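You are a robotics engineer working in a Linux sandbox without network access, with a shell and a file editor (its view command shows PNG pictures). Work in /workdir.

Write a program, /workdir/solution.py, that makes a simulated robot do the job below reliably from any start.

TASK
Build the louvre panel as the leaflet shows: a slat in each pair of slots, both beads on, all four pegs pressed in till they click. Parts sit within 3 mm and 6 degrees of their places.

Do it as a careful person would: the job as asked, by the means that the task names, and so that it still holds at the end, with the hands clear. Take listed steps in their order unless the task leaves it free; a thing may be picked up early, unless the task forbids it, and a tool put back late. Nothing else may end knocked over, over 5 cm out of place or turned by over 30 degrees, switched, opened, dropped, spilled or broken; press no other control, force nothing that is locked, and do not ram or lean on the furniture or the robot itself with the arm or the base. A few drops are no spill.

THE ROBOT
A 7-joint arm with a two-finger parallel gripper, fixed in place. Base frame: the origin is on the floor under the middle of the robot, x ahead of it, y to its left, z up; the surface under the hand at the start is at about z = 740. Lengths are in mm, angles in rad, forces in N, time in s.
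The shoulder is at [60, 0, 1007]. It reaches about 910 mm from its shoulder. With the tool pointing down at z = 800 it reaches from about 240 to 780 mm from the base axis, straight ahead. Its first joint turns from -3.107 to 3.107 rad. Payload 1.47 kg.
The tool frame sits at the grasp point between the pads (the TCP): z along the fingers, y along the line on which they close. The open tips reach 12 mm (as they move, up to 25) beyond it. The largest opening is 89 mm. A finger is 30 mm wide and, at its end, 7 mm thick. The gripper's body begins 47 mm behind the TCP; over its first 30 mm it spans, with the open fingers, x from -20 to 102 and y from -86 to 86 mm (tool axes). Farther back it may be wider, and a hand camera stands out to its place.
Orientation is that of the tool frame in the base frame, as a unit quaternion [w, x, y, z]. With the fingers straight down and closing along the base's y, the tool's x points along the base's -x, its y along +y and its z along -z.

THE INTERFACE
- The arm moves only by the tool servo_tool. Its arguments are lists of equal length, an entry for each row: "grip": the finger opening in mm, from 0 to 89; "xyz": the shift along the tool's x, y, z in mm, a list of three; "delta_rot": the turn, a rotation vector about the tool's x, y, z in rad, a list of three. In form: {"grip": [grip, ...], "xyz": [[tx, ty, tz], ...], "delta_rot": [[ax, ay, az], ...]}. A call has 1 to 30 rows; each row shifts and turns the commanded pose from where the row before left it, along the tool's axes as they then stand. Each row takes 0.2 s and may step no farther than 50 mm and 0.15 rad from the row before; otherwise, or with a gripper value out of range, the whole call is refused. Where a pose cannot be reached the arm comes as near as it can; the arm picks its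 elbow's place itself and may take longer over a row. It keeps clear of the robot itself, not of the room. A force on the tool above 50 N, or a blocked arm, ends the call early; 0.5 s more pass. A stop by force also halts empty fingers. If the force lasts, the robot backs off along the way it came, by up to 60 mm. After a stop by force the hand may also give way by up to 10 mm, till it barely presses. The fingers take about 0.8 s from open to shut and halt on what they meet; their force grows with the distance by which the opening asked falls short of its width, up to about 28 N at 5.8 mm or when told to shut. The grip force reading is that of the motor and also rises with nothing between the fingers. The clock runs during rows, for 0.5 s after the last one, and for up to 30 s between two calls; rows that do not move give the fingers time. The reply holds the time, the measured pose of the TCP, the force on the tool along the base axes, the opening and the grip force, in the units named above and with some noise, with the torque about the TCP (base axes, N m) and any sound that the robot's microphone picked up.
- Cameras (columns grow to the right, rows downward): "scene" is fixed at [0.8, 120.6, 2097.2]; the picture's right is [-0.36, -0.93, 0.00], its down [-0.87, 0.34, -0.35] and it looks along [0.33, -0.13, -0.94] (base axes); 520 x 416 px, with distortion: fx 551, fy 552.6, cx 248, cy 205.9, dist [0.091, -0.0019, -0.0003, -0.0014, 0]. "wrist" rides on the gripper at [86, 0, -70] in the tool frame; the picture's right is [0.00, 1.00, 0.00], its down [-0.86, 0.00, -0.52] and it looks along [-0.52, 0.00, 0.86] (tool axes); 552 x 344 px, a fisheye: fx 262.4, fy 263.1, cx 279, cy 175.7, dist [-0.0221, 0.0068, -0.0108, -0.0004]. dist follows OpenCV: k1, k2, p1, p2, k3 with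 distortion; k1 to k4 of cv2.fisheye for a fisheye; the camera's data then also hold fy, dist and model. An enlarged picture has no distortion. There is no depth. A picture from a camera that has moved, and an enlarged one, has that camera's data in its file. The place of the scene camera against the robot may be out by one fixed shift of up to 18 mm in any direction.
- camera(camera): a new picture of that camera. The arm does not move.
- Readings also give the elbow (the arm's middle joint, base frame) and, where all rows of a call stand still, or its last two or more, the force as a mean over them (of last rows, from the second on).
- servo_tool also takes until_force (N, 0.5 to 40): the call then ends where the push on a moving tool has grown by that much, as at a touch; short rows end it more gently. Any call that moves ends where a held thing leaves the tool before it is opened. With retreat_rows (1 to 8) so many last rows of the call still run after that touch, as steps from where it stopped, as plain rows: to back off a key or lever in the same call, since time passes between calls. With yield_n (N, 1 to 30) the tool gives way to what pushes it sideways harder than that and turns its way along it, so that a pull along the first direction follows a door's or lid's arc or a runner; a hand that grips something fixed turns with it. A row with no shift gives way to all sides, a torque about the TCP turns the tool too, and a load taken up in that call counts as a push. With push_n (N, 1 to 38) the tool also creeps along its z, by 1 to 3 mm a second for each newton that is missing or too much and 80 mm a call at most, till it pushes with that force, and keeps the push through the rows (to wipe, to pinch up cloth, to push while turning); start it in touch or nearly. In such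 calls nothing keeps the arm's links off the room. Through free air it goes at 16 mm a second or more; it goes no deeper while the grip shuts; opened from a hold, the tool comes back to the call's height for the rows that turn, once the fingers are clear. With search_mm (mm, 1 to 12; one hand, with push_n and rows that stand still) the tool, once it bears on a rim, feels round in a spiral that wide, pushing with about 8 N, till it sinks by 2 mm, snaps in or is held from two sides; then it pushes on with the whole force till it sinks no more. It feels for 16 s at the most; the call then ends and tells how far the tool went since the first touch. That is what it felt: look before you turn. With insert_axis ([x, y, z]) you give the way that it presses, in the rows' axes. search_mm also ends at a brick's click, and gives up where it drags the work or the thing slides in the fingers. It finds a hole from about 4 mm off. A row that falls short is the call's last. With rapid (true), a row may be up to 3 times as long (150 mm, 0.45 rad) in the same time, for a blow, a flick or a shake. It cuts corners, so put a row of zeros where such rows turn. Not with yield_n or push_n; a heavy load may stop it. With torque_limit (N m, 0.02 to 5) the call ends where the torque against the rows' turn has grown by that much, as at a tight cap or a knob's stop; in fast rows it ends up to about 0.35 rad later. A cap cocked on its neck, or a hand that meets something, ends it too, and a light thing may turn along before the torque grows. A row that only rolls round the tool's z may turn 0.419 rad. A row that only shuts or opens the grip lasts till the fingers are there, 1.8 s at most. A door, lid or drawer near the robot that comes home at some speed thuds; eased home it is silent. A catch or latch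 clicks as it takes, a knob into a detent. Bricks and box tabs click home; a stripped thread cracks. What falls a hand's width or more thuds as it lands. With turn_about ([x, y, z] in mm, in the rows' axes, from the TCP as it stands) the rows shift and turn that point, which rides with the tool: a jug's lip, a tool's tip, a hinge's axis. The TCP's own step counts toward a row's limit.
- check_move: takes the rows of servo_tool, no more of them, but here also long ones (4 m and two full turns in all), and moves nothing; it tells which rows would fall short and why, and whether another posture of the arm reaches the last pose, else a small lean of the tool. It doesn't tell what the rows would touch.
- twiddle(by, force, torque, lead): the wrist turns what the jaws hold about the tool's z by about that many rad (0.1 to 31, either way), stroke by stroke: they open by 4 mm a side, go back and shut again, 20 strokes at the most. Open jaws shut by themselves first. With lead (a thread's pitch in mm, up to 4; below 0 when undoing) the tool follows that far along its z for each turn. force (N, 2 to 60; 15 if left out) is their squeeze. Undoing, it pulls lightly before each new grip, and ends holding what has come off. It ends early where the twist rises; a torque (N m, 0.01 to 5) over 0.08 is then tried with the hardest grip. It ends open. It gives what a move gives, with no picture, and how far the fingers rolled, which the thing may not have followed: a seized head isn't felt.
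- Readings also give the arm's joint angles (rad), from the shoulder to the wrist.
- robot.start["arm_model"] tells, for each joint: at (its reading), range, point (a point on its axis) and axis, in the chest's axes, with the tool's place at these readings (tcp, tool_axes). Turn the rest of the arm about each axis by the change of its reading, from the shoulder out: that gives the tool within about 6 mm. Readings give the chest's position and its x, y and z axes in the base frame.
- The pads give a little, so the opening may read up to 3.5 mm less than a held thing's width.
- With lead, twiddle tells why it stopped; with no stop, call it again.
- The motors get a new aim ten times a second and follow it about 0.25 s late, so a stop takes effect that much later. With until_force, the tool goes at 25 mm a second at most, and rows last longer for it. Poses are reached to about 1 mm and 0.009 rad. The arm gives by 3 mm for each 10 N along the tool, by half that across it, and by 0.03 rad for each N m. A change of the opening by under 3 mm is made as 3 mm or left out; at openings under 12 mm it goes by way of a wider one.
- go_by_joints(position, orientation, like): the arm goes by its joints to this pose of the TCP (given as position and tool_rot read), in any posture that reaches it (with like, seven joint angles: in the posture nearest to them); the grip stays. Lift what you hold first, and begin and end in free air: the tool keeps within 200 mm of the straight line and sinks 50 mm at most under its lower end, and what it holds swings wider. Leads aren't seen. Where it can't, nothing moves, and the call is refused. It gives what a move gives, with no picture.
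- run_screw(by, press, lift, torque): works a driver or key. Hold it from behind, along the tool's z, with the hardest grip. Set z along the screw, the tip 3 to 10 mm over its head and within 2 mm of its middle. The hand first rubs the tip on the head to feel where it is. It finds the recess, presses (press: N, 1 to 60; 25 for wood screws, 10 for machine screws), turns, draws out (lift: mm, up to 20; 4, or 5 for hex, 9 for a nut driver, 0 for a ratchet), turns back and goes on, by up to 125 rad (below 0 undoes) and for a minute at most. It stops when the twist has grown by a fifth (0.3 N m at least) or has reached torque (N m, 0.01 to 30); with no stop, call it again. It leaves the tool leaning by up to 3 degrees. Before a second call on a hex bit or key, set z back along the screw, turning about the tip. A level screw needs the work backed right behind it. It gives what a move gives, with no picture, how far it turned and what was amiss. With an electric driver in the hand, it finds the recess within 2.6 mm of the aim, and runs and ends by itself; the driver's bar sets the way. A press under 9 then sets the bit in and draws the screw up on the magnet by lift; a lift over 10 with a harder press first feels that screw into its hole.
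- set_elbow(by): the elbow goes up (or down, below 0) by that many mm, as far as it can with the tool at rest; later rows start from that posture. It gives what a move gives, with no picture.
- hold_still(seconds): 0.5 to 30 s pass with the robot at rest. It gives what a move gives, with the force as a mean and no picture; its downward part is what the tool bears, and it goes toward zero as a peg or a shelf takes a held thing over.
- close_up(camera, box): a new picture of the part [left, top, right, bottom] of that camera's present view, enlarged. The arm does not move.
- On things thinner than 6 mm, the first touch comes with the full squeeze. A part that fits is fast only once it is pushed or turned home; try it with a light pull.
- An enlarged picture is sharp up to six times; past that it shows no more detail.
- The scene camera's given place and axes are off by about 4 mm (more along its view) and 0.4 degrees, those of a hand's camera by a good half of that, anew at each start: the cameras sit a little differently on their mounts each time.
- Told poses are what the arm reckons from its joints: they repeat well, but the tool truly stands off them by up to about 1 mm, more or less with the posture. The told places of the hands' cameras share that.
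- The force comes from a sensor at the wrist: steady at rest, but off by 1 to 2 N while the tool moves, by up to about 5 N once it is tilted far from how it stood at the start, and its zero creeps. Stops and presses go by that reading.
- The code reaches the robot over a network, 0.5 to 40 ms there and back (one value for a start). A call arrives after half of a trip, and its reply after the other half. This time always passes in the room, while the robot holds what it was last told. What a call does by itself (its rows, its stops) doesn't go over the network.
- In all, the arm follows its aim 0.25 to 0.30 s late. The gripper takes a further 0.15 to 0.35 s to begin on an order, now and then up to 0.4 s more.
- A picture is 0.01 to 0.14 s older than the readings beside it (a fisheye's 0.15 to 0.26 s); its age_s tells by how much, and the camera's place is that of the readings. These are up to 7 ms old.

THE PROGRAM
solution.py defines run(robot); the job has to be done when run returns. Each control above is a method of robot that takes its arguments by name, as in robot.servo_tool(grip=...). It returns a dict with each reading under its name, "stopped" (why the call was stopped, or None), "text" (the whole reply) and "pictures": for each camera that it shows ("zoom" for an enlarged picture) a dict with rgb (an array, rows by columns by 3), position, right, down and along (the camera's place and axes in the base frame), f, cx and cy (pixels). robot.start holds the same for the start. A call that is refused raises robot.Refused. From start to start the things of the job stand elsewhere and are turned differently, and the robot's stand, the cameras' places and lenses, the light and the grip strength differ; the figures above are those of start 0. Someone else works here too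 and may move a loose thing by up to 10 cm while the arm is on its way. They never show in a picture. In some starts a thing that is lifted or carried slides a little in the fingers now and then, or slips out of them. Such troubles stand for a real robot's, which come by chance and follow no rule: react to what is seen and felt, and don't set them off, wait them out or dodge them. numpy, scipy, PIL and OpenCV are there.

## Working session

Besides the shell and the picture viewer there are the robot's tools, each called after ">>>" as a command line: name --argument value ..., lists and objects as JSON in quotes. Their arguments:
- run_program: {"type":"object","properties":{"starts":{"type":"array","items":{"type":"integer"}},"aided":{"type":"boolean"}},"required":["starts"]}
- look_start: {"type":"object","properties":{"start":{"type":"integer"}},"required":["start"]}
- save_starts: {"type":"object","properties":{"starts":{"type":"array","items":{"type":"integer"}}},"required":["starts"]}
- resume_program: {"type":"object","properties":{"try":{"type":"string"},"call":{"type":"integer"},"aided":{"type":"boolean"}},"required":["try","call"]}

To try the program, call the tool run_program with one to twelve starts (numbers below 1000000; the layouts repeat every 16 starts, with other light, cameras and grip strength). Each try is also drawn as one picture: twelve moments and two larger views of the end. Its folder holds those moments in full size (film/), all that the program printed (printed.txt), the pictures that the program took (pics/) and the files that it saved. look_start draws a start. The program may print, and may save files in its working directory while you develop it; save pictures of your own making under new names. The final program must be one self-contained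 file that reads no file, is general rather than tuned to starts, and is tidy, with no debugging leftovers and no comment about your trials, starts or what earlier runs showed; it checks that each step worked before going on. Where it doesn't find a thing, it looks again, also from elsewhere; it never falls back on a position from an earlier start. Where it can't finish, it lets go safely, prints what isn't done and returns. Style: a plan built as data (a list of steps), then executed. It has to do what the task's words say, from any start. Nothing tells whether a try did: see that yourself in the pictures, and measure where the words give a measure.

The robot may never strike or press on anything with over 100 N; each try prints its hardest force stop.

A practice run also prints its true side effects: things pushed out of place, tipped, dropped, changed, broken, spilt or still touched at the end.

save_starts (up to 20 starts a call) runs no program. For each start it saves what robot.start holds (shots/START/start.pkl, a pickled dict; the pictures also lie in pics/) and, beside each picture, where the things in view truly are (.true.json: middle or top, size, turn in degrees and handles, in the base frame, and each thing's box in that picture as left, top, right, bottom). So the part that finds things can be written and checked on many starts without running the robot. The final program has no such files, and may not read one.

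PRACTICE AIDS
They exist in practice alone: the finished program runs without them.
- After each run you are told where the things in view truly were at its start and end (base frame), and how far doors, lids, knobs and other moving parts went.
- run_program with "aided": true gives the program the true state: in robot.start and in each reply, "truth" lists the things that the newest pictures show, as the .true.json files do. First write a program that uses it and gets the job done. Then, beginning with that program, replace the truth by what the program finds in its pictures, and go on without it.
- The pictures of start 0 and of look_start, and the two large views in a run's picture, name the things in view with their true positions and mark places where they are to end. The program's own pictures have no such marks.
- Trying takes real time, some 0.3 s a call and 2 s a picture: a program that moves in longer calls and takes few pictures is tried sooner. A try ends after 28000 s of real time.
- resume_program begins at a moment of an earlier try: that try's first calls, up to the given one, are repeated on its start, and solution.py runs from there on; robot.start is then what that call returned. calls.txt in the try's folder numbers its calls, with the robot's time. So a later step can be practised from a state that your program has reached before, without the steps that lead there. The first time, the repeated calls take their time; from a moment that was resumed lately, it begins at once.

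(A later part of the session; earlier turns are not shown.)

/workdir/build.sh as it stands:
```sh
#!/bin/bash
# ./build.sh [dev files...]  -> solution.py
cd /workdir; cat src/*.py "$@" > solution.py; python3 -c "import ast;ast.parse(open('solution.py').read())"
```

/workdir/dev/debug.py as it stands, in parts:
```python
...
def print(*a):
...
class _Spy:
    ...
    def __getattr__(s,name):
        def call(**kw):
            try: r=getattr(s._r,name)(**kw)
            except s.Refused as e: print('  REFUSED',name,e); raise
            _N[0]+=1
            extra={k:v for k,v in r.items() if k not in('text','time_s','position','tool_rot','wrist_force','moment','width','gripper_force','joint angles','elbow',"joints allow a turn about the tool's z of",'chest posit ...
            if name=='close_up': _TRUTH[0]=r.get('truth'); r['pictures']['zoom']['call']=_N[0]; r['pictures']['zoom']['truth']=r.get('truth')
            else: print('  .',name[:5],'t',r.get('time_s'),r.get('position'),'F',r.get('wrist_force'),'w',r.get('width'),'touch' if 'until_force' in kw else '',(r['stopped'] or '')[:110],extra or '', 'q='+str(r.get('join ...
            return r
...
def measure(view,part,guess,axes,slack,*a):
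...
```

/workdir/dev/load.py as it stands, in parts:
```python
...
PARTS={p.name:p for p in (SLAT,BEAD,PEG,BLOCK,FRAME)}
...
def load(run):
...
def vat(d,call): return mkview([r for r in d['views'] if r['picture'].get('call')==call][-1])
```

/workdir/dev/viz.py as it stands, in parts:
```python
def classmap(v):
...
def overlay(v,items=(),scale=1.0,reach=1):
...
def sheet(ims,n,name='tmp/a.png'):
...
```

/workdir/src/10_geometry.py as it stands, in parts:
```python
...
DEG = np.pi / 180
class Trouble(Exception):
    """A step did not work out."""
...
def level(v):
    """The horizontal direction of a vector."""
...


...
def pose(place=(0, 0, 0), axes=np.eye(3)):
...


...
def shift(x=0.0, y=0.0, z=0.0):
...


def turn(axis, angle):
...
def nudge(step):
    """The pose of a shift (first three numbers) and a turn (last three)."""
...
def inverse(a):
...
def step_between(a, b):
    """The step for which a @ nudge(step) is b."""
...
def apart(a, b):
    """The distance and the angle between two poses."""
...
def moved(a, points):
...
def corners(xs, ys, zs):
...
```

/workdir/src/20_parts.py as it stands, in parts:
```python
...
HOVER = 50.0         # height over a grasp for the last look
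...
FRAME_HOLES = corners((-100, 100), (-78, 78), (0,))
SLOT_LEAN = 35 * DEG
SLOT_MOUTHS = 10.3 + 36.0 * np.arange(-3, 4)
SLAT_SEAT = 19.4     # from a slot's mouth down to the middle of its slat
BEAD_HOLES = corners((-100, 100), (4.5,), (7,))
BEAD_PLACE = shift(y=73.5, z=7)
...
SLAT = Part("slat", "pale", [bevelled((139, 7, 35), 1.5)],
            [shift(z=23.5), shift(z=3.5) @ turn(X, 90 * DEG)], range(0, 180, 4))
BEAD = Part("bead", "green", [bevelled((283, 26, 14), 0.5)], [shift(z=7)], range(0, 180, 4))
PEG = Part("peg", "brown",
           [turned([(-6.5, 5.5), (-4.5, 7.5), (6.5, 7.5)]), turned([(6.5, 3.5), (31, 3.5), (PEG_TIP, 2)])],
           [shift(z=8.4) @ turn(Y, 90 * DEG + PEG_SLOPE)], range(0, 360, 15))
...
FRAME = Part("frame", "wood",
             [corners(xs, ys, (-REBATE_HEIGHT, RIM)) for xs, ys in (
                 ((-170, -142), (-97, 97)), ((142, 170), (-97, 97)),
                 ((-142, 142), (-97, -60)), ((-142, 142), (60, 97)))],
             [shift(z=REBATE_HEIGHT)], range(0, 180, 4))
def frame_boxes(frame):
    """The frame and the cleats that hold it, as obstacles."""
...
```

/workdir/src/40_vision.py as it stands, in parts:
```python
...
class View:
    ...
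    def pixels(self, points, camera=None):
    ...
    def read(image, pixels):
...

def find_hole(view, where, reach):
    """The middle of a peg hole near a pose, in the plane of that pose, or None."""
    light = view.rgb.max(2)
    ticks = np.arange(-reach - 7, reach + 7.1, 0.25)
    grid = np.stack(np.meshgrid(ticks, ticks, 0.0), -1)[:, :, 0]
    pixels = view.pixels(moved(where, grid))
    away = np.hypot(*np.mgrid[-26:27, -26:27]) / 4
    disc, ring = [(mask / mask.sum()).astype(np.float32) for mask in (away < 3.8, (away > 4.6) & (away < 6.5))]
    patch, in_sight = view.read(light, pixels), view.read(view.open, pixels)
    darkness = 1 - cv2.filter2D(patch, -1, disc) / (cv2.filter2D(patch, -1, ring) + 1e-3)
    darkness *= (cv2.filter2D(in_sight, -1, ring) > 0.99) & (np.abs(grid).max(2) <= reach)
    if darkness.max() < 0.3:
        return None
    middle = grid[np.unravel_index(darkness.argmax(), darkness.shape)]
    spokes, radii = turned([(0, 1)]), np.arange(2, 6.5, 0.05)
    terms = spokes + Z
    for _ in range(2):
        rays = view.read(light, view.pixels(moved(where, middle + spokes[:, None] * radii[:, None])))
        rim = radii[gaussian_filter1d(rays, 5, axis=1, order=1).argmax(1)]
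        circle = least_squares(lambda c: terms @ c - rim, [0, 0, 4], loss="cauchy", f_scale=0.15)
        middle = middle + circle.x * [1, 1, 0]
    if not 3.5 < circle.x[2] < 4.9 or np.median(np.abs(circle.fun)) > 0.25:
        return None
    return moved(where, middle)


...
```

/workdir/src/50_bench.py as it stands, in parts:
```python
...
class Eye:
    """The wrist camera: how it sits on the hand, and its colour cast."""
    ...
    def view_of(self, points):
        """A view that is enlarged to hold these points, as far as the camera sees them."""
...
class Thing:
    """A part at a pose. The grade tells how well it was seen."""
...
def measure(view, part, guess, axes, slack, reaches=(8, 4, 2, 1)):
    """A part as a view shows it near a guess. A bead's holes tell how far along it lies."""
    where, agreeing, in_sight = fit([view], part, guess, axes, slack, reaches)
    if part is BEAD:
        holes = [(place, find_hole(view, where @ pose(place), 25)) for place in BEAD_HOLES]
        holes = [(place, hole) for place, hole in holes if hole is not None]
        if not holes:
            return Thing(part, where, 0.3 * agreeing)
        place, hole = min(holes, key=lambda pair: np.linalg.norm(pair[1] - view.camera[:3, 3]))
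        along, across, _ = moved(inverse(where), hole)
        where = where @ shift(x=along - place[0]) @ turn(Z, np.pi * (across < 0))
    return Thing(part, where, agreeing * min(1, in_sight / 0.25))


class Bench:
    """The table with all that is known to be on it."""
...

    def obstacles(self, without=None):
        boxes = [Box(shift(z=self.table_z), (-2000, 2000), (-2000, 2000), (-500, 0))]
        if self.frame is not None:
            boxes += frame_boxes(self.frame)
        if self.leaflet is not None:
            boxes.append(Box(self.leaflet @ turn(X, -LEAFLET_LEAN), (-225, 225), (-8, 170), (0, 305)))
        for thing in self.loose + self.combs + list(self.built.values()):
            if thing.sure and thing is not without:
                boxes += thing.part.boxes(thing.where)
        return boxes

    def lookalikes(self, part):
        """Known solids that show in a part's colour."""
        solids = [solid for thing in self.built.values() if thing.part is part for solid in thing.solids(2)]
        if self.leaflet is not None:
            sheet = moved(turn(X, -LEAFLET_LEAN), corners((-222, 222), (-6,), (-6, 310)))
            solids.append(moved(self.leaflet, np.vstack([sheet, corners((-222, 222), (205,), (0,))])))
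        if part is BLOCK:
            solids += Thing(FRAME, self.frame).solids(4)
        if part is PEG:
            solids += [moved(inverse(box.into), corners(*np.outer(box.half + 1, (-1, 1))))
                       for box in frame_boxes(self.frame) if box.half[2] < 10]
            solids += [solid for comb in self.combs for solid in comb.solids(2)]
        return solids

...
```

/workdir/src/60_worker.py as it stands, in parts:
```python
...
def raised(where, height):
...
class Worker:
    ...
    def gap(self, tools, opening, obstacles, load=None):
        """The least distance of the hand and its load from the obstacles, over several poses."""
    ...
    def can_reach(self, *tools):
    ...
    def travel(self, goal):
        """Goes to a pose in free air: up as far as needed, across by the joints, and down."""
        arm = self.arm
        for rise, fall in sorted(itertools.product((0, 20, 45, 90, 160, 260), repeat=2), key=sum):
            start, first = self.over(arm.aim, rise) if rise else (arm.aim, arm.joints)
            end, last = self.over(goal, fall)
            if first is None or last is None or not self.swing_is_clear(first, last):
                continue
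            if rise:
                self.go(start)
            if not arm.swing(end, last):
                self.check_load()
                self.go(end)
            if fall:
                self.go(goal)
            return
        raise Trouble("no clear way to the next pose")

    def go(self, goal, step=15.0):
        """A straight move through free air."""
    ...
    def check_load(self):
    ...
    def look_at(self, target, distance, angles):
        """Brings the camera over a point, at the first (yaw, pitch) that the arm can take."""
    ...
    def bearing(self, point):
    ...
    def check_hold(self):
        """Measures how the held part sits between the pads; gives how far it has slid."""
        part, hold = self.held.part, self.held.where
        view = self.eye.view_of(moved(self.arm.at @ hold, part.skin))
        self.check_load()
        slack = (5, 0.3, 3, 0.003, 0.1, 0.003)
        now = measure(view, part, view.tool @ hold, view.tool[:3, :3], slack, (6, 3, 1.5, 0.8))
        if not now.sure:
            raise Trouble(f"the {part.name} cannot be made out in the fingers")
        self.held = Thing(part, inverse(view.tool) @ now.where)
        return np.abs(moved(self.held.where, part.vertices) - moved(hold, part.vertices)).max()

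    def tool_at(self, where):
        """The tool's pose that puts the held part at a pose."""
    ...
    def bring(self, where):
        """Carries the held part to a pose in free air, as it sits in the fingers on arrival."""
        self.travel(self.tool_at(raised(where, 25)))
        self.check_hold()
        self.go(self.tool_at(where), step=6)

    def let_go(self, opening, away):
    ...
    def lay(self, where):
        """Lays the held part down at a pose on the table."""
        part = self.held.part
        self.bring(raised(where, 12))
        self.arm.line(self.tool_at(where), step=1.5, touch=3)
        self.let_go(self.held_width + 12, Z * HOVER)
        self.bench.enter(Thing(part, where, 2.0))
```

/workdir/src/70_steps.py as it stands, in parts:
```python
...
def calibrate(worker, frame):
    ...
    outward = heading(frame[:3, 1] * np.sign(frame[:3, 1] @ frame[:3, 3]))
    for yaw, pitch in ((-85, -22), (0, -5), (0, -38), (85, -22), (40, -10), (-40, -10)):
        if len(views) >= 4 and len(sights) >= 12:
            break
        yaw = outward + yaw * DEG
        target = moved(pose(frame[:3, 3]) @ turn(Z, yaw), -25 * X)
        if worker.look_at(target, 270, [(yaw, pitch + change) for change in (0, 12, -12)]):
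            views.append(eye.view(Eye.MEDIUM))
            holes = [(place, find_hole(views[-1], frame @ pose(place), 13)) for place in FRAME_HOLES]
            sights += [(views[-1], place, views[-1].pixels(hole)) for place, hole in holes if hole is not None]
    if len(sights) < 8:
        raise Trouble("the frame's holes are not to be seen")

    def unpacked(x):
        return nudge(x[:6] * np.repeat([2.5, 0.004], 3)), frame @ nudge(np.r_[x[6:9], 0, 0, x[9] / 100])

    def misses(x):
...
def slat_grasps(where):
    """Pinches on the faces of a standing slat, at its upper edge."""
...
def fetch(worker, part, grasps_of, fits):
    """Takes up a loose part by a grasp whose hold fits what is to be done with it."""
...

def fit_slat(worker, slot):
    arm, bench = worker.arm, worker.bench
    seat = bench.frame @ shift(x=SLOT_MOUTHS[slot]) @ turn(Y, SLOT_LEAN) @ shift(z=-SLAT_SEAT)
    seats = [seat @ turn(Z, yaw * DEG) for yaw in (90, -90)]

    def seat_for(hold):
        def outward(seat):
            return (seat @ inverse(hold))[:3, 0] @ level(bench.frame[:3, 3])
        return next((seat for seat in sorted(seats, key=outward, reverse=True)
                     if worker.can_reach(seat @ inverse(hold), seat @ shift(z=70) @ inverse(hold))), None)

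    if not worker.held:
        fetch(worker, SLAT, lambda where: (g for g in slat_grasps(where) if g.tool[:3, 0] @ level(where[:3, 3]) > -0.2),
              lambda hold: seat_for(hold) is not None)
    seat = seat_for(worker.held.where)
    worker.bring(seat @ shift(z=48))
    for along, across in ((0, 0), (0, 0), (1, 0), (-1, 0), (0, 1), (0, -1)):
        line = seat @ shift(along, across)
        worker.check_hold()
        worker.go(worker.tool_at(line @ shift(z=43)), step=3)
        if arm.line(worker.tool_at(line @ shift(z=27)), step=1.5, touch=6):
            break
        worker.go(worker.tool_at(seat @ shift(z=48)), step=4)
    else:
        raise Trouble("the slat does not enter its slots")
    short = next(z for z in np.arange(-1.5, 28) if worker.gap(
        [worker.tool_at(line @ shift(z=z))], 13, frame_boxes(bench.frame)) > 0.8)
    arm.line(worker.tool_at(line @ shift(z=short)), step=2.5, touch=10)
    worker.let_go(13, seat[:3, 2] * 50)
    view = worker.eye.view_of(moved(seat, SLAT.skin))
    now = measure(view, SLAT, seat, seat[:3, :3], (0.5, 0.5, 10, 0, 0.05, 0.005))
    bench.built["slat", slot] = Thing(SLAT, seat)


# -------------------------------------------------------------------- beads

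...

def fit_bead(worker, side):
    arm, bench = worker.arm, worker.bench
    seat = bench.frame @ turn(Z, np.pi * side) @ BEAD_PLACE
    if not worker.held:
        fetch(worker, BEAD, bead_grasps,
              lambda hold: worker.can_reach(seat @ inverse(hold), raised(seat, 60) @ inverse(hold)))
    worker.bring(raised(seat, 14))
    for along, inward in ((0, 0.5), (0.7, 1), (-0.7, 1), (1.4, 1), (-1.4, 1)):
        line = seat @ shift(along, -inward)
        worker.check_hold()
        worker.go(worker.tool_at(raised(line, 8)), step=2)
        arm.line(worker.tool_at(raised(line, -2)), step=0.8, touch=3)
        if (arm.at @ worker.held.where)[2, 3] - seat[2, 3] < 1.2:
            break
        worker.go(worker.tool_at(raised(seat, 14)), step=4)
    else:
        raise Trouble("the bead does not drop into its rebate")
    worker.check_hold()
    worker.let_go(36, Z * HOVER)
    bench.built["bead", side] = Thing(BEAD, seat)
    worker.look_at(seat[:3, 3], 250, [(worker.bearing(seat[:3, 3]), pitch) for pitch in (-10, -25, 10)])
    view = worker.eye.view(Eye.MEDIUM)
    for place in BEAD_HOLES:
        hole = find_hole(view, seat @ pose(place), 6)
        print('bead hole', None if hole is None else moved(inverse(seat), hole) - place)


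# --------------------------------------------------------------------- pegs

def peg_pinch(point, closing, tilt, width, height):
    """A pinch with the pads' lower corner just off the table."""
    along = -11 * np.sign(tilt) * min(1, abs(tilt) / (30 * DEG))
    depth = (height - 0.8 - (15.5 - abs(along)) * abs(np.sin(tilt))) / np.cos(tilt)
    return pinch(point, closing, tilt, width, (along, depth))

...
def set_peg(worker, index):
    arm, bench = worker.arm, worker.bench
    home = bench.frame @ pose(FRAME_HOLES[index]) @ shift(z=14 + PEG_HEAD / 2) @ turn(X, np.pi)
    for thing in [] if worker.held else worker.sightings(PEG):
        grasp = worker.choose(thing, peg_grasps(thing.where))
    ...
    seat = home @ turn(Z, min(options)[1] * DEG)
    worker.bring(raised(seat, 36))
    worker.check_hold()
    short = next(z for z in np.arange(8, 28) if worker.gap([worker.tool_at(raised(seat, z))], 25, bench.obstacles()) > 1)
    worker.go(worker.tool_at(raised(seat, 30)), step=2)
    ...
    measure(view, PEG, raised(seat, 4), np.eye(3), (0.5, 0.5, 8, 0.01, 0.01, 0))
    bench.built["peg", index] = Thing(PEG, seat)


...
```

```bash
cd /workdir && python3 - <<'EOF'
import re
def sub(f,a,b):
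    s=open(f).read(); assert a in s,(f,a); open(f,'w').write(s.replace(a,b))
sub('dev/debug.py',"(r['stopped'] or '')[:110],extra or '', 'q='+str(r.get('joint angles')) if name=='go_by_joints' else '')","(r['stopped'] or '').replace('the force on the tool changed by as much as was asked','TOUCHED').split('; the commanded')[0][:200],{k:v for k,v in extra.items() if not k.startswith(('stopped in','mean force'))} or '')")
sub('dev/debug.py',"            else: print(","            elif name!='hold_still' or len(extra)>1: print(")
sub('src/50_bench.py',"""        for thing in self.loose + self.combs + list(self.built.values()):""","""        for thing in self.loose + self.combs + self.panel():""")
sub('src/50_bench.py',"for thing in self.built.values() if thing.part","for thing in self.panel() if thing.part")
sub('src/50_bench.py',"""    def obstacles(self""",'''    def panel(self):
        return [Thing(thing.part, self.frame @ thing.where) for thing in self.built.values()]

    def follow_frame(self, view):
        """The frame has play between its cleats: finds it anew by the holes that a view shows."""
        holes = [(place, find_hole(view, self.frame @ pose(place), 5)) for place in FRAME_HOLES]
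        holes = [(place, view.pixels(hole)) for place, hole in holes if hole is not None]
        slack = np.array([2, 2, 0.2, 0, 0, 0.015])

        def misses(step):
            where = self.frame @ nudge(step * slack)
            return np.concatenate([view.pixels(moved(where, place)) - pixel for place, pixel in holes] + [0.4 * step])

        self.frame = self.frame @ nudge(least_squares(misses, np.zeros(6), loss="soft_l1").x * slack * [1, 1, 0, 0, 0, 1])

    def obstacles(self''')
sub('src/50_bench.py',"slack = np.array([2, 2, 0.2, 0, 0, 0.015])","slack = np.array([2, 2, 0, 0, 0, 0.015])")
sub('src/50_bench.py',".x * slack * [1, 1, 0, 0, 0, 1])",".x * slack)")
sub('src/60_worker.py',"""        self.check_load()
        slack = (5""","""        view.colours["pale"] = np.minimum(view.colours["pale"] + view.colours["wood"], 1)  # tinted by the frame
        self.check_load()
        slack = (5""")
sub('src/60_worker.py',"""        self.travel(self.tool_at(raised(where, 25)))
        self.check_hold()
        self.go(self.tool_at(where), step=6)
""","""        self.travel(self.tool_at(where))
        self.check_hold()
""")
sub('src/60_worker.py',"""Carries the held part to a pose in free air, as it sits in the fingers on arrival.""","""Carries the held part to a pose in free air and sees how it sits in the fingers by then.""")
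sub('src/60_worker.py',"""        self.bring(raised(where, 12))
""","""        self.bring(raised(where, 40))
        self.go(self.tool_at(raised(where, 12)), step=6)
""")
s=open('src/70_steps.py').read()
old=s[s.index('def fit_slat'):s.index('# -------------------------------------------------------------------- beads')]
new='''def fit_slat(worker, slot):
    arm, bench = worker.arm, worker.bench
    seats = [shift(x=SLOT_MOUTHS[slot]) @ turn(Y, SLOT_LEAN) @ shift(z=-SLAT_SEAT) @ turn(Z, yaw * DEG)
             for yaw in (90, -90)]

    def seat_for(hold):
        def outward(seat):
            return (bench.frame @ seat @ inverse(hold))[:3, 0] @ level(bench.frame[:3, 3])
        return next((seat for seat in sorted(seats, key=outward, reverse=True)
                     if worker.can_reach(*[bench.frame @ seat @ shift(z=z) @ inverse(hold) for z in (0, 70)])), None)

    if not worker.held:
        fetch(worker, SLAT, lambda where: (g for g in slat_grasps(where) if g.tool[:3, 0] @ level(where[:3, 3]) > -0.2),
              lambda hold: seat_for(hold) is not None)
    seat = seat_for(worker.held.where)
    for along, across in ((0, 0), (0, 0), (1, 0), (-1, 0), (0, 1), (0, -1)):
        worker.bring(bench.frame @ seat @ shift(-20 * np.sign(worker.held.where[0, 0]), 0, 70))
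        bench.follow_frame(worker.eye.view(Eye.WIDE))
        line = bench.frame @ seat @ shift(along, across)
        worker.go(worker.tool_at(line @ shift(z=50)), step=6)
        if arm.line(worker.tool_at(line @ shift(z=27)), step=1.5, touch=7):
            break
        worker.go(worker.tool_at(line @ shift(z=55)), step=5)
    else:
        raise Trouble("the slat does not enter its slots")
    short = next(z for z in np.arange(-1.5, 28) if worker.gap(
        [worker.tool_at(line @ shift(z=z))], 13, frame_boxes(bench.frame)) > 0.8)
    arm.line(worker.tool_at(line @ shift(z=short)), step=2.5, touch=10)
    print('slat in', short, (inverse(line) @ arm.at @ worker.held.where)[:3, 3])
    worker.let_go(13, line[:3, 2] * 50)
    bench.built["slat", slot] = Thing(SLAT, seat)


'''
s=s.replace(old,new)
old=s[s.index('def fit_bead'):s.index('# --------------------------------------------------------------------- pegs')]
new='''def fit_bead(worker, side):
    arm, bench = worker.arm, worker.bench
    place = turn(Z, np.pi * side) @ BEAD_PLACE
    if not worker.held:
        worker.look_at(bench.frame[:3, 3], 270, [(worker.bearing(bench.frame[:3, 3]), pitch) for pitch in (-20, -5, 10)])
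        bench.follow_frame(worker.eye.view(Eye.MEDIUM))
        seat = bench.frame @ place
        fetch(worker, BEAD, bead_grasps,
              lambda hold: worker.can_reach(seat @ inverse(hold), raised(seat, 60) @ inverse(hold)))
    seat = bench.frame @ place
    worker.bring(raised(seat, 30))
    for along, inward in ((0, 0.5), (0.7, 1), (-0.7, 1), (1.4, 1), (-1.4, 1)):
        line = seat @ shift(along, -inward)
        worker.go(worker.tool_at(raised(line, 8)), step=4)
        worker.check_hold()
        worker.eye.view(Eye.WIDE)
        arm.line(worker.tool_at(raised(line, -2)), step=0.8, touch=3)
        print('bead in', (inverse(seat) @ arm.at @ worker.held.where)[:3, 3])
        if (arm.at @ worker.held.where)[2, 3] - seat[2, 3] < 1.2:
            break
        worker.go(worker.tool_at(raised(seat, 14)), step=4)
    else:
        raise Trouble("the bead does not drop into its rebate")
    worker.check_hold()
    worker.let_go(36, Z * HOVER)
    bench.built["bead", side] = Thing(BEAD, place)
    worker.look_at(seat[:3, 3], 250, [(worker.bearing(seat[:3, 3]), pitch) for pitch in (-10, -25, 10)])
    view = worker.eye.view(Eye.MEDIUM)
    for place in BEAD_HOLES:
        hole = find_hole(view, seat @ pose(place), 6)
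        print('bead hole', None if hole is None else moved(inverse(seat), hole) - place)


'''
s=s.replace(old,new)
s=s.replace('bench.built["peg", index] = Thing(PEG, seat)','bench.built["peg", index] = Thing(PEG, inverse(bench.frame) @ seat)')
s=s.replace("""    worker.bring(raised(seat, 36))
    worker.check_hold()
""","""    worker.bring(raised(seat, 45))
    hole = find_hole(worker.eye.view_of(moved(seat, corners((-15, 15), (-15, 15), (6.5,)))), pose(moved(seat, Z * 6.5)), 5)
    print('peg hole', None if hole is None else hole - moved(seat, Z * 6.5))
    if hole is not None:
        seat = pose(hole + Z * 6.5, seat[:3, :3])
""")
open('src/70_steps.py','w').write(s)
s=open('dev/debug.py').read()
s=s.replace("_W=[];","""_ff=Bench.follow_frame
def _ff2(s,view,*a):
    old=s.frame; r=_ff(s,view,*a); d=step_between(old,s.frame)
    hs=[(i,find_hole(view,s.frame@pose(p),5)) for i,p in enumerate(FRAME_HOLES)]
    print(' follow',d[:2],'%.2f'%(d[5]/DEG),[(i,(moved(inverse(s.frame),h)-FRAME_HOLES[i])[:2].round(1).tolist()) for i,h in hs if h is not None]); return r
Bench.follow_frame=_ff2
_W=[];""")
open('dev/debug.py','w').write(s)
EOF
./build.sh dev/debug.py
```

```text
(no output)
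```

>>> run_program --starts '[8]' --aided true

```text
start 8: the program ran to its end; ended at 333 s after 217 calls; force stops 0; side effects: jl bead1 is still touched; picture: runs/010_start8/film.png
truly, at the start (base frame, mm): louvre slat middle [505.0, 408.0, 763.0], turned -91.0 degrees; louvre slat middle [504.0, 376.0, 763.0], turned -91.0 degrees; louvre slat middle [503.0, 344.0, 763.0], turned -91.0 degrees; louvre slat middle [502.0, 312.0, 763.0], turned -91.0 degrees; louvre slat middle [502.0, 280.0, 763.0], turned -91.0 degrees; louvre slat middle [501.0, 248.0, 763.0], turned -91.0 degrees; louvre slat middle [500.0, 216.0, 763.0], turned -91.0 degrees; louvre bead middle [503.0, -248.0, 747.0], turned -178.0 degrees; louvre bead middle [663.0, -332.0, 747.0], turned 176.0 degrees; bead peg middle [326.0, -308.0, 746.0], turned -167.0 degrees; bead peg middle [379.0, -308.0, 746.0], turned 67.0 degrees; bead peg middle [478.0, -321.0, 746.0], turned -133.0 degrees; bead peg middle [617.0, -145.0, 746.0], turned -29.0 degrees
truly, at the end (base frame, mm): louvre slat middle [493.0, -129.0, 759.0], turned -91.0 degrees; louvre slat middle [493.0, -93.0, 759.0], turned -91.0 degrees; louvre slat middle [498.0, 87.0, 759.0], turned -91.0 degrees; louvre slat middle [497.0, 51.0, 759.0], turned -91.0 degrees; louvre slat middle [496.0, 15.0, 759.0], turned -91.0 degrees; louvre slat middle [495.0, -21.0, 759.0], turned -91.0 degrees; louvre slat middle [494.0, -57.0, 759.0], turned -91.0 degrees; louvre bead middle [503.0, -248.0, 747.0], turned -178.0 degrees; louvre bead middle [569.0, -24.0, 812.0], turned -91.0 degrees; bead peg middle [326.0, -308.0, 746.0], turned -167.0 degrees; bead peg middle [379.0, -308.0, 746.0], turned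 67.0 degrees; bead peg middle [478.0, -321.0, 746.0], turned -133.0 degrees; bead peg middle [617.0, -145.0, 746.0], turned -29.0 degrees; louvre frame middle [495.0, -22.0, 759.0], turned -91.0 degrees; leaflet middle [820.0, -35.0, 873.0], turned -107.0 degrees
```

```bash
cd /workdir; grep -v -e '\. servo' -e '\. go_by' -e stock -e 'measure take' runs/010_start8/log.txt | cut -c1-200
```

```text
[0] == survey []
[22] == fit_slat [0]
[38] measure check_hold slat grade 0.82 [-0.52 0.38 -0.8 ] [ 0.37 0.39 -0.14]
[40] follow [-0.13 0.13] -0.01 [(1, [0.0, 0.0])]
[43] slat in -1.5 [-0.32 -0.26 0.21]
[45] == fit_slat [1]
[63] measure check_hold slat grade 0.83 [-0.36 0.37 -0.53] [ 0.35 0.44 -0.14]
[65] follow [ 0.08 -0.1 ] -0.12 [(0, [0.3, 0.6]), (1, [-0.0, -0.1])]
[68] slat in -1.5 [ 0.15 -0.18 0.25]
[70] == fit_slat [2]
[88] measure check_hold slat grade 0.84 [-0.09 0.4 -0.41] [ 0.26 0.15 -0.13]
[90] follow [-0.01 -0.09] 0.03 [(0, [0.2, 0.7]), (1, [-0.0, -0.0])]
[93] slat in -1.5 [ 0.52 -0.01 0.12]
[95] == fit_slat [3]
[113] measure check_hold slat grade 0.82 [ 0.45 0.42 -0.44] [ 0.33 0.37 -0.11]
[115] follow [-0.16 0.08] 0.04 [(1, [0.7, -0.0]), (2, [-0.1, 0.6]), (3, [0.0, -0.0])]
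[118] slat in -1.5 [-0.36 -0.44 0.06]
[120] == fit_slat [4]
[138] measure check_hold slat grade 0.83 [-0.5 0.42 -0.7 ] [ 0.38 0.64 -0.12]
[140] follow [-0.51 -0.11] 0.02 [(0, [0.8, 0.8]), (1, [0.5, -0.0]), (2, [0.0, 0.4]), (3, [-0.0, -0.0])]
[143] slat in -1.5 [-0.39 0.11 0.34]
[145] == fit_slat [5]
[163] measure check_hold slat grade 0.83 [-0.6 0.43 -1.16] [ 0.32 0.21 -0.12]
[165] follow [-0.11 0.18] -0.06 [(1, [0.5, 0.1]), (3, [-0.1, 0.0])]
[168] slat in 3.5 [-0.19 0.15 4.83]
[170] == fit_slat [6]
[188] measure check_hold slat grade 0.82 [-0.38 0.42 -0.49] [ 0.34 0.3 -0.12]
[190] follow [0.1 0. ] 0.10 [(1, [0.8, 0.1]), (3, [-0.1, 0.0])]
[193] slat in 24.5 [ 0.47 -0.03 25.78]
[195] == fit_bead [0]
[199] follow [-0.19 0.33] 0.06 [(0, [-0.0, 0.0]), (1, [-0.0, -0.0]), (2, [0.1, -0.1]), (3, [0.0, 0.0])]
[214] measure check_hold bead grade 0.28 [ 1.37 0.5 -0.05] [0.01 0.07 0.03]
[214] TROUBLE the bead cannot be made out in the fingers
[214] == fit_bead [0]
[217] measure check_hold bead grade 0.28 [ 1.37 0.49 -0.13] [0.01 0.02 0.03]
[217] TROUBLE the bead cannot be made out in the fingers
[217] frame (array([494.79, -22.25, 775.03]), np.float64(-91.16639918347927)) cpu 26.325372787
```

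```bash
cd /workdir && cat > dev/show.py <<'EOF'
# usage: show.py run scale cols call...
exec(open('/workdir/dev/load.py').read())
d=load(sys.argv[1]); ims=[]
for c in sys.argv[4:]:
    cm=c.endswith('c'); v=vat(d,int(c.rstrip('c')))
    if cm: ims.append(cv2.resize(classmap(v),None,fx=float(sys.argv[2]),fy=float(sys.argv[2]))); continue
    im=overlay(v,[(PARTS[f[1]],f[6]) for f in v.rec['fits']],scale=float(sys.argv[2])); cv2.putText(im,c,(3,14),0,.5,(0,255,255)); ims.append(im)
sheet(ims,int(sys.argv[3]))
EOF
grep -e stock -e 'measure take' runs/010_start8/log.txt | tail -3 | cut -c1-250; python3 dev/show.py 010 0.9 3 199 207 214
```

```text
[179] measure take slat grade 0.90 [-0.43 0.6 0. ] [0. 0. 0.04]
[202] stock 202 1.0s ['bead [ 663 -333 747] 1.00', 'bead? [ 503 -249 747] 0.96', 'peg [ 480 -322 747] 0.92']
[206] measure take bead grade 1.00 [0.02 0.09 0. ] [ 0. 0. -0.06]Traceback (most recent call last):
  File "/workdir/dev/show.py", line 5, in <module>
    cm=c.endswith('c'); v=vat(d,int(c.rstrip('c')))
                          ~~~^^^^^^^^^^^^^^^^^^^^^^
  File "<string>", line 13, in vat
IndexError: list index out of range
```

```bash
cd /workdir && python3 dev/show.py 010 0.9 3 199 206 214
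```

```text
(no output)
```

View /workdir/tmp/a.png

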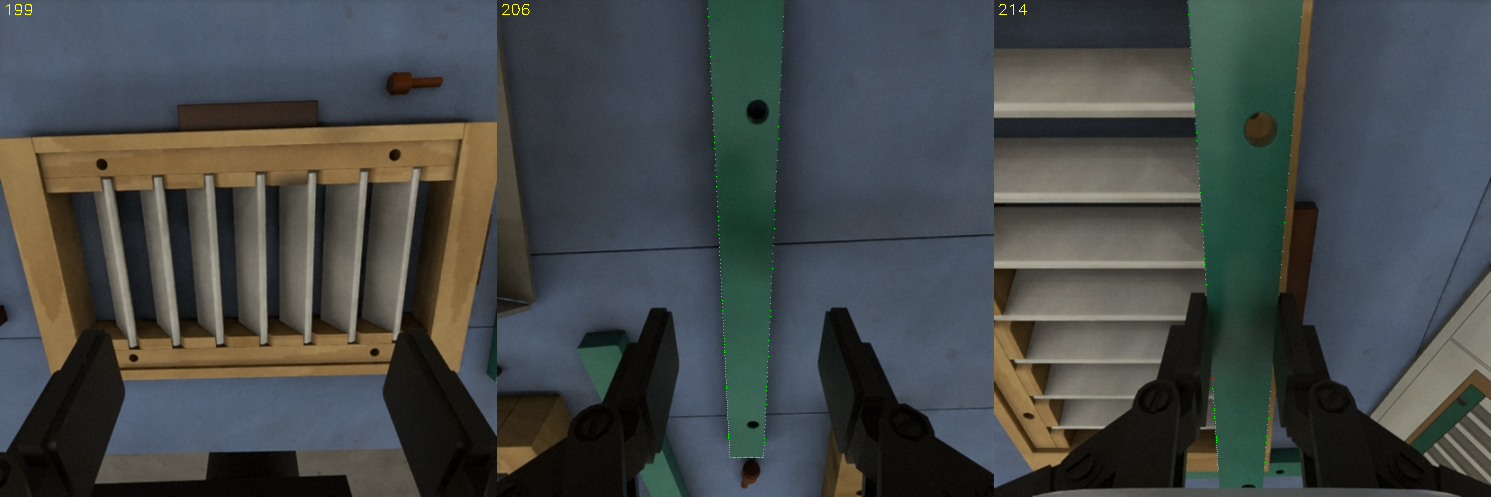

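```bash
cd /workdir && cat > dev/ed.py <<'EOF'
def sub(f,a,b):
    s=open(f).read(); assert a in s,(f,a); open(f,'w').write(s.replace(a,b))
def cut(f,a,b,new):
    s=open(f).read(); i=s.index(a); j=s.index(b,i+1) if b else len(s); open(f,'w').write(s[:i]+new+s[j:])
G,P,A,V,B,W,S='src/10_geometry.py src/20_parts.py src/30_arm.py src/40_vision.py src/50_bench.py src/60_worker.py src/70_steps.py'.split()
EOF
python3 - <<'EOF'
exec(open('dev/ed.py').read())
sub(V,'''def find_hole(view, where, reach):
    """The middle of a peg hole near a pose, in the plane of that pose, or None."""
    light = view.rgb.max(2)
''','''def find_hole(view, part, where, reach):
    """The middle of a part's peg hole near a pose, in the plane of that pose, or None."""
    light = view.rgb[..., 1] - view.rgb[..., 0] if part is BEAD else view.rgb.max(2)
''')
sub(V,"patch, in_sight = view.read(light, pixels),","patch, in_sight = np.maximum(view.read(light, pixels), 0),")
sub(B,"find_hole(view, where @","find_hole(view, BEAD, where @")
sub(B,"find_hole(view, self.frame","find_hole(view, FRAME, self.frame")
sub(S,"find_hole(views[-1], frame","find_hole(views[-1], FRAME, frame")
sub(S,"find_hole(view, seat","find_hole(view, BEAD, seat")
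sub(S,"(6.5,)))), pose(","(6.5,)))), BEAD, pose(")
sub('dev/debug.py',"find_hole(view,s.frame","find_hole(view,FRAME,s.frame")
EOF
./build.sh dev/debug.py; grep -n -A3 '^\[19[4-5]\]' runs/010_start8/log.txt | head; sed -n 195,198p runs/010_start8/calls.txt | cut -c1-150
```

```text
170:[194] . servo t 299.9 [492.5, -161.4, 805.8] F [-0.3, 0.6, -0.1] w 12.7   
171:[195] . servo t 301.9 [492.2, -190.3, 846.3] F [-0.5, 0.5, -0.4] w 12.7   
172:[195] == fit_bead [0]
173-[196] . servo t 303.4 [492.2, -190.3, 846.2] F [-0.4, 0.6, -0.4] w 88.8   
174-[197] . go_by t 305.1 [516.4, -22.7, 942.1] F [-0.6, 0.3, -0.1] w 88.8   
175-[199] follow [-0.19 0.33] 0.06 [(0, [-0.0, 0.0]), (1, [-0.0, -0.0]), (2, [0.1, -0.1]), (3, [0.0, 0.0])]
195 301.9 s servo_tool
196 303.4 s servo_tool
197 305.1 s go_by_joints
198 306.1 s hold_still
```

```bash
cd /workdir && cat > dev/from_beads.py <<'EOF'

def _mark(worker):
    for slot in range(7):
        worker.bench.built["slat", slot] = Thing(SLAT, shift(x=SLOT_MOUTHS[slot]) @ turn(Y, SLOT_LEAN) @ shift(z=-SLAT_SEAT) @ turn(Z, 90 * DEG))
    worker.bench.loose=[t for t in worker.bench.loose if t.part is not SLAT]; worker.bench.combs=[]
PLAN=[(survey,),(_mark,)]+[s for s in PLAN[1:] if 'slat' not in s[0].__name__]
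EOF
./build.sh dev/debug.py dev/from_beads.py
cat > dev/lg.sh <<'EOF'
#!/bin/bash
# lg.sh run [from] [to] : condensed log
f=$(ls /workdir/runs/$1*/log.txt | head -1)
awk -v a=${2:-0} -v b=${3:-99999} '{n=substr($1,2)+0} (substr($0,1,1)!="[")||(n>=a&&n<=b)' $f | if [ -n "$ALL" ]; then cat; else grep -v -e '\. servo' -e '\. go_by' -e ' stock ' -e 'measure take'; fi | cut -c1-${W:-200}
EOF
chmod +x dev/lg.sh
```

```text
(no output)
```

>>> resume_program --try "010_start8" --call 197 --aided true

```text
start 8: the program crashed; ended at 305 s after 0 calls; force stops 0; side effects: none; picture: runs/011_start8/film.png
truly, at the start (base frame, mm): louvre slat middle [505.0, 408.0, 763.0], turned -91.0 degrees; louvre slat middle [504.0, 376.0, 763.0], turned -91.0 degrees; louvre slat middle [503.0, 344.0, 763.0], turned -91.0 degrees; louvre slat middle [502.0, 312.0, 763.0], turned -91.0 degrees; louvre slat middle [502.0, 280.0, 763.0], turned -91.0 degrees; louvre slat middle [501.0, 248.0, 763.0], turned -91.0 degrees; louvre slat middle [500.0, 216.0, 763.0], turned -91.0 degrees; louvre bead middle [503.0, -248.0, 747.0], turned -178.0 degrees; louvre bead middle [663.0, -332.0, 747.0], turned 176.0 degrees; bead peg middle [326.0, -308.0, 746.0], turned -167.0 degrees; bead peg middle [379.0, -308.0, 746.0], turned 67.0 degrees; bead peg middle [478.0, -321.0, 746.0], turned -133.0 degrees; bead peg middle [617.0, -145.0, 746.0], turned -29.0 degrees
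truly, at the end (base frame, mm): louvre slat middle [493.0, -129.0, 759.0], turned -91.0 degrees; louvre slat middle [493.0, -93.0, 759.0], turned -91.0 degrees; louvre slat middle [498.0, 87.0, 759.0], turned -91.0 degrees; louvre slat middle [497.0, 51.0, 759.0], turned -91.0 degrees; louvre slat middle [496.0, 15.0, 759.0], turned -91.0 degrees; louvre slat middle [495.0, -21.0, 759.0], turned -91.0 degrees; louvre slat middle [494.0, -57.0, 759.0], turned -91.0 degrees; louvre bead middle [503.0, -248.0, 747.0], turned -178.0 degrees; louvre bead middle [663.0, -332.0, 747.0], turned 176.0 degrees; bead peg middle [326.0, -308.0, 746.0], turned -167.0 degrees; bead peg middle [379.0, -308.0, 746.0], turned 67.0 degrees; bead peg middle [478.0, -321.0, 746.0], turned -133.0 degrees; bead peg middle [617.0, -145.0, 746.0], turned -29.0 degrees; louvre frame middle [495.0, -22.0, 759.0], turned -91.0 degrees; leaflet middle [820.0, -35.0, 873.0], turned -107.0 degrees
Traceback (most recent call last):
  File "solution.py", line 1249, in run
    b=_W[0].bench; print('frame',b.frame is not None and (b.frame[:3,3],heading(b.frame[:,0])/DEG),'cpu',time.process_time())
      ~~^^^
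IndexError: list index out of range
```

```bash
cd /workdir; dev/lg.sh 011
```

```text
Traceback (most recent call last):
  File "solution.py", line 1246, in run
    try: _run(_Spy(robot))
         ~~~~^^^^^^^^^^^^^
  File "solution.py", line 1188, in run
    worker = Worker(robot)
  File "solution.py", line 1242, in _wi
    def _wi(s,robot): _winit(s,robot); _W.append(s)
                      ~~~~~~^^^^^^^^^
  File "solution.py", line 738, in __init__
    self.eye = Eye(robot, self.arm)
               ~~~^^^^^^^^^^^^^^^^^
  File "solution.py", line 568, in __init__
    self.lens = robot.start["pictures"]["wrist"]
                ~~~~~~~~~~~~~~~~~~~~~~~^^^^^^^^^
KeyError: 'wrist'
```

```bash
cd /workdir && python3 - <<'EOF'
exec(open('dev/ed.py').read())
sub(B,'self.lens = robot.start["pictures"]["wrist"]','self.lens = robot.camera(camera="wrist")["pictures"]["wrist"]')
sub('dev/debug.py',"elif name!='hold_still' or len(extra)>1","elif name not in('hold_still','camera') or len(extra)>1")
EOF
./build.sh dev/debug.py dev/from_beads.py
```

```text
(no output)
```

>>> resume_program --try "010_start8" --call 197 --aided true

```text
start 8: the program ran to its end; ended at 379 s after 48 calls; force stops 0; side effects: jl bead0 is still touched; picture: runs/012_start8/film.png
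truly, at the start (base frame, mm): louvre slat middle [505.0, 408.0, 763.0], turned -91.0 degrees; louvre slat middle [504.0, 376.0, 763.0], turned -91.0 degrees; louvre slat middle [503.0, 344.0, 763.0], turned -91.0 degrees; louvre slat middle [502.0, 312.0, 763.0], turned -91.0 degrees; louvre slat middle [502.0, 280.0, 763.0], turned -91.0 degrees; louvre slat middle [501.0, 248.0, 763.0], turned -91.0 degrees; louvre slat middle [500.0, 216.0, 763.0], turned -91.0 degrees; louvre bead middle [503.0, -248.0, 747.0], turned -178.0 degrees; louvre bead middle [663.0, -332.0, 747.0], turned 176.0 degrees; bead peg middle [326.0, -308.0, 746.0], turned -167.0 degrees; bead peg middle [379.0, -308.0, 746.0], turned 67.0 degrees; bead peg middle [478.0, -321.0, 746.0], turned -133.0 degrees; bead peg middle [617.0, -145.0, 746.0], turned -29.0 degrees
truly, at the end (base frame, mm): louvre slat middle [493.0, -129.0, 759.0], turned -91.0 degrees; louvre slat middle [493.0, -93.0, 759.0], turned -91.0 degrees; louvre slat middle [498.0, 87.0, 759.0], turned -91.0 degrees; louvre slat middle [497.0, 51.0, 759.0], turned -91.0 degrees; louvre slat middle [496.0, 15.0, 759.0], turned -91.0 degrees; louvre slat middle [495.0, -21.0, 759.0], turned -91.0 degrees; louvre slat middle [494.0, -57.0, 759.0], turned -91.0 degrees; louvre bead middle [570.0, -1.0, 812.0], turned 89.0 degrees; louvre bead middle [663.0, -332.0, 747.0], turned 176.0 degrees; bead peg middle [326.0, -308.0, 746.0], turned -167.0 degrees; bead peg middle [379.0, -308.0, 746.0], turned 67.0 degrees; bead peg middle [478.0, -321.0, 746.0], turned -133.0 degrees; bead peg middle [617.0, -145.0, 746.0], turned -29.0 degrees; louvre frame middle [495.0, -22.0, 759.0], turned -91.0 degrees; leaflet middle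 [820.0, -35.0, 873.0], turned -107.0 degrees
```

```bash
cd /workdir; dev/lg.sh 012
```

```text
[1] == survey []
[23] == _mark []
[23] == fit_bead [0]
[26] follow [-0.07 0.16] -0.02 [(0, [-0.1, 0.1]), (1, [-0.0, -0.1]), (2, [0.1, -0.1]), (3, [0.0, 0.0])]
[40] measure check_hold bead grade 0.94 [23.71 0.5 -0.32] [ -0.26 0.02 -179.89]
[44] measure check_hold bead grade 0.29 [ 0.95 0. -0.09] [ 0. -0.14 -0.04]
[44] TROUBLE the bead cannot be made out in the fingers
[44] == fit_bead [0]
[48] measure check_hold bead grade 0.29 [ 0.98 -0.05 -0.2 ] [-0. -0.07 -0.06]
[48] TROUBLE the bead cannot be made out in the fingers
[48] frame (array([495.15, -22.21, 774.73]), np.float64(-91.26133514538543)) cpu 16.503711617
```

```bash
cd /workdir && grep 'measure take' runs/012*/log.txt; python3 dev/show.py 012 0.8 3 33 40 44
```

```text
[33] measure take bead grade 1.00 [-0.41 0.18 0. ] [ 0. 0. -0.08]
```

View /workdir/tmp/a.png

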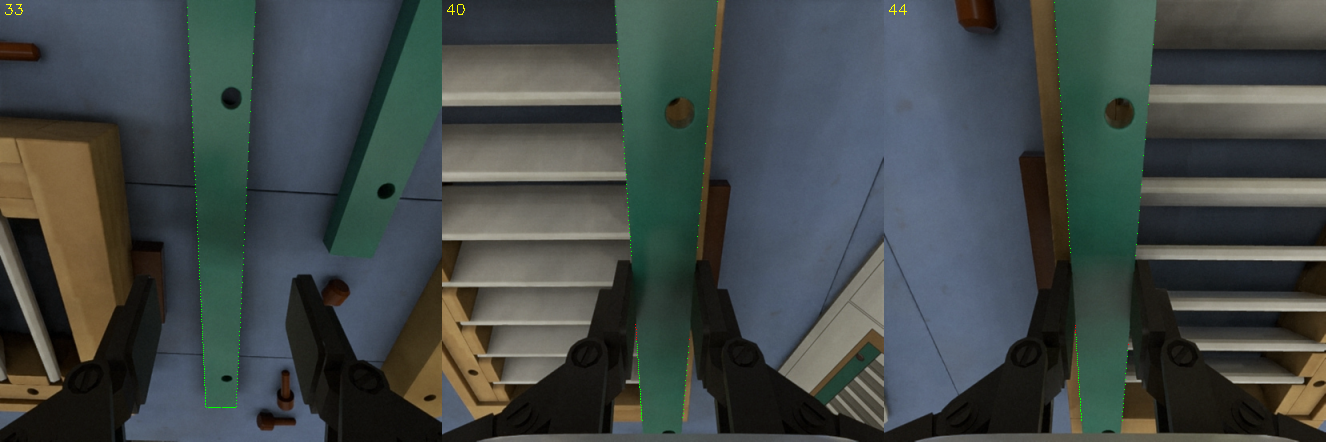

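```bash
cd /workdir && python3 - <<'EOF'
exec(open('dev/ed.py').read())
cut(V,'def find_hole','    spokes, radii','''def find_hole(view, part, where, along, across):
    """The middle of a part's peg hole within so far of a pose, in the plane of that pose, or None."""
    light = view.rgb[..., 1] - view.rgb[..., 0] if part is BEAD else view.rgb.max(2)
    ticks = [np.arange(-reach - 7, reach + 7.1, 0.25) for reach in (along, across)]
    grid = np.stack(np.meshgrid(*ticks, 0.0), -1)[:, :, 0]
    pixels = view.pixels(moved(where, grid))
    patch, in_sight = np.maximum(view.read(light, pixels), 0), view.read(view.open, pixels)
    xs, ys = np.mgrid[-26:27, -26:27] / 4
    disc, ring = np.hypot(xs, ys) < 3.8, np.abs(np.hypot(xs, ys) - 5.6) < 0.95

    def mean_over(image, mask):
        return cv2.filter2D(image, -1, (mask / mask.sum()).astype(np.float32))

    around = np.min([mean_over(patch, ring & (a * xs >= 0) & (b * ys >= 0)) for a in (-1, 1) for b in (-1, 1)], 0)
    darkness = (around - mean_over(patch, disc)) / (around + 0.02)
    darkness *= (mean_over(in_sight, ring) > 0.99) & (np.abs(grid[..., :2]) <= (along, across)).all(2)
    if darkness.max() < 0.22:
        return None
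    middle = grid[np.unravel_index(darkness.argmax(), darkness.shape)]
''')
cut(B,'    if part is BEAD:\n        holes','    return Thing(part, where, agreeing *','''    if part is BEAD:
        holes = [(find_hole(view, BEAD, way @ pose(place), 25, 2), way, place)
                 for way in (where, where @ turn(Z, np.pi)) for place in BEAD_HOLES]
        holes = [entry for entry in holes if entry[0] is not None]
        if not holes:
            return Thing(part, where, 0.3 * agreeing)
        hole, way, place = min(holes, key=lambda entry: np.linalg.norm(entry[0] - view.camera[:3, 3]))
        where = way @ shift(x=moved(inverse(way), hole)[0] - place[0])
''')
sub(B,"self.frame @ pose(place), 5)","self.frame @ pose(place), 5, 5)")
sub(S,"pose(place), 13)","pose(place), 13, 13)")
sub(S,"pose(place), 6)","pose(place), 6, 6)")
sub(S,"Z * 6.5)), 5)","Z * 6.5)), 5, 5)")
sub('dev/debug.py',"s.frame@pose(p),5)","s.frame@pose(p),5,5)")
sub(W,"""        if not now.sure:
            raise Trouble(f"the {part.name} cannot""","""        if not now.sure or apart(now.where, view.tool @ hold)[1] > 1:
            raise Trouble(f"the {part.name} cannot""")
EOF
cat > dev/refit.py <<'EOF'
# refit.py run call... : redo the logged measurements with the present code
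exec(open('/workdir/dev/load.py').read())
d=load(sys.argv[1])
for c in sys.argv[2:]:
    v=vat(d,int(c))
    for who,name,guess,axes,slack,a,w,g in v.rec['fits']:
        if who=='check_hold': v.colours['pale']=np.minimum(v.colours['pale']+v.colours['wood'],1)
        t=measure(v,PARTS[name],guess,axes,slack,*a)
        print(c,who,name,'%.2f (was %.2f)'%(t.grade,g),axes.T@(t.where[:3,3]-guess[:3,3]),axes.T@Rotation.from_matrix(t.where[:3,:3]@guess[:3,:3].T).as_rotvec()/DEG)
EOF
python3 dev/refit.py 012 33 40 44; python3 dev/refit.py 010 202 206 214 217; ./build.sh dev/debug.py dev/from_beads.py
```

```text
33 take bead 1.00 (was 1.00) [-0.41  0.18  0.  ] [ 0.    0.   -0.07]
40 check_hold bead 0.94 (was 0.94) [ 0.6   0.45 -0.2 ] [0.01 0.15 0.11]
44 check_hold bead 0.96 (was 0.29) [-23.14  -0.03  -0.13] [  0.25  -0.04 179.96]
202 take_stock bead 1.00 (was 1.00) [-0.14 -0.8   0.  ] [0.   0.   0.25]
202 take_stock bead 0.96 (was 0.96) [-0.27  2.88  0.  ] [  0.     0.   178.34]
202 take_stock bead 0.17 (was 0.17) [ 4.05 -1.02  0.  ] [0.   0.   0.28]
202 take_stock bead 0.12 (was 0.12) [-9.34 -3.32  0.  ] [ 0.    0.   -1.69]
202 take_stock bead 0.16 (was 0.16) [-0.85  1.3   0.  ] [0.   0.   0.25]
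202 take_stock peg 0.92 (was 0.92) [-2.44  1.58  0.  ] [-0.   0.   1.6]
202 take_stock peg 0.17 (was 0.19) [-7.25  8.3   0.  ] [-0.   -0.   13.35]
206 take bead 1.00 (was 1.00) [0.06 0.08 0.  ] [ 0.    0.   -0.06]
214 check_hold bead 0.92 (was 0.28) [-0.29  0.51 -0.03] [0.01 0.11 0.03]
217 check_hold bead 0.94 (was 0.28) [-0.32  0.5  -0.15] [0.01 0.   0.03]
```

>>> resume_program --try "010_start8" --call 197 --aided true

```text
start 8: the program ran to its end; ended at 695 s after 290 calls; force stops 0; side effects: none; picture: runs/013_start8/film.png
truly, at the start (base frame, mm): louvre slat middle [505.0, 408.0, 763.0], turned -91.0 degrees; louvre slat middle [504.0, 376.0, 763.0], turned -91.0 degrees; louvre slat middle [503.0, 344.0, 763.0], turned -91.0 degrees; louvre slat middle [502.0, 312.0, 763.0], turned -91.0 degrees; louvre slat middle [502.0, 280.0, 763.0], turned -91.0 degrees; louvre slat middle [501.0, 248.0, 763.0], turned -91.0 degrees; louvre slat middle [500.0, 216.0, 763.0], turned -91.0 degrees; louvre bead middle [503.0, -248.0, 747.0], turned -178.0 degrees; louvre bead middle [663.0, -332.0, 747.0], turned 176.0 degrees; bead peg middle [326.0, -308.0, 746.0], turned -167.0 degrees; bead peg middle [379.0, -308.0, 746.0], turned 67.0 degrees; bead peg middle [478.0, -321.0, 746.0], turned -133.0 degrees; bead peg middle [617.0, -145.0, 746.0], turned -29.0 degrees
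truly, at the end (base frame, mm): louvre slat middle [493.0, -129.0, 759.0], turned -91.0 degrees; louvre slat middle [493.0, -93.0, 759.0], turned -91.0 degrees; louvre slat middle [497.0, 87.0, 759.0], turned -91.0 degrees; louvre slat middle [497.0, 51.0, 759.0], turned -91.0 degrees; louvre slat middle [496.0, 15.0, 759.0], turned -91.0 degrees; louvre slat middle [494.0, -21.0, 759.0], turned -91.0 degrees; louvre slat middle [494.0, -57.0, 759.0], turned -91.0 degrees; louvre bead middle [421.0, -19.0, 782.0], turned 89.0 degrees; louvre bead middle [566.0, -24.0, 782.0], turned -91.0 degrees; bead peg middle [569.0, -43.0, 795.0], turned -108.0 degrees; bead peg middle [312.0, 91.0, 746.0], turned 38.0 degrees; bead peg middle [617.0, -145.0, 746.0], turned -29.0 degrees; louvre frame middle [495.0, -22.0, 759.0], turned -91.0 degrees; leaflet middle [820.0, -35.0, 873.0], turned -107.0 degrees
```

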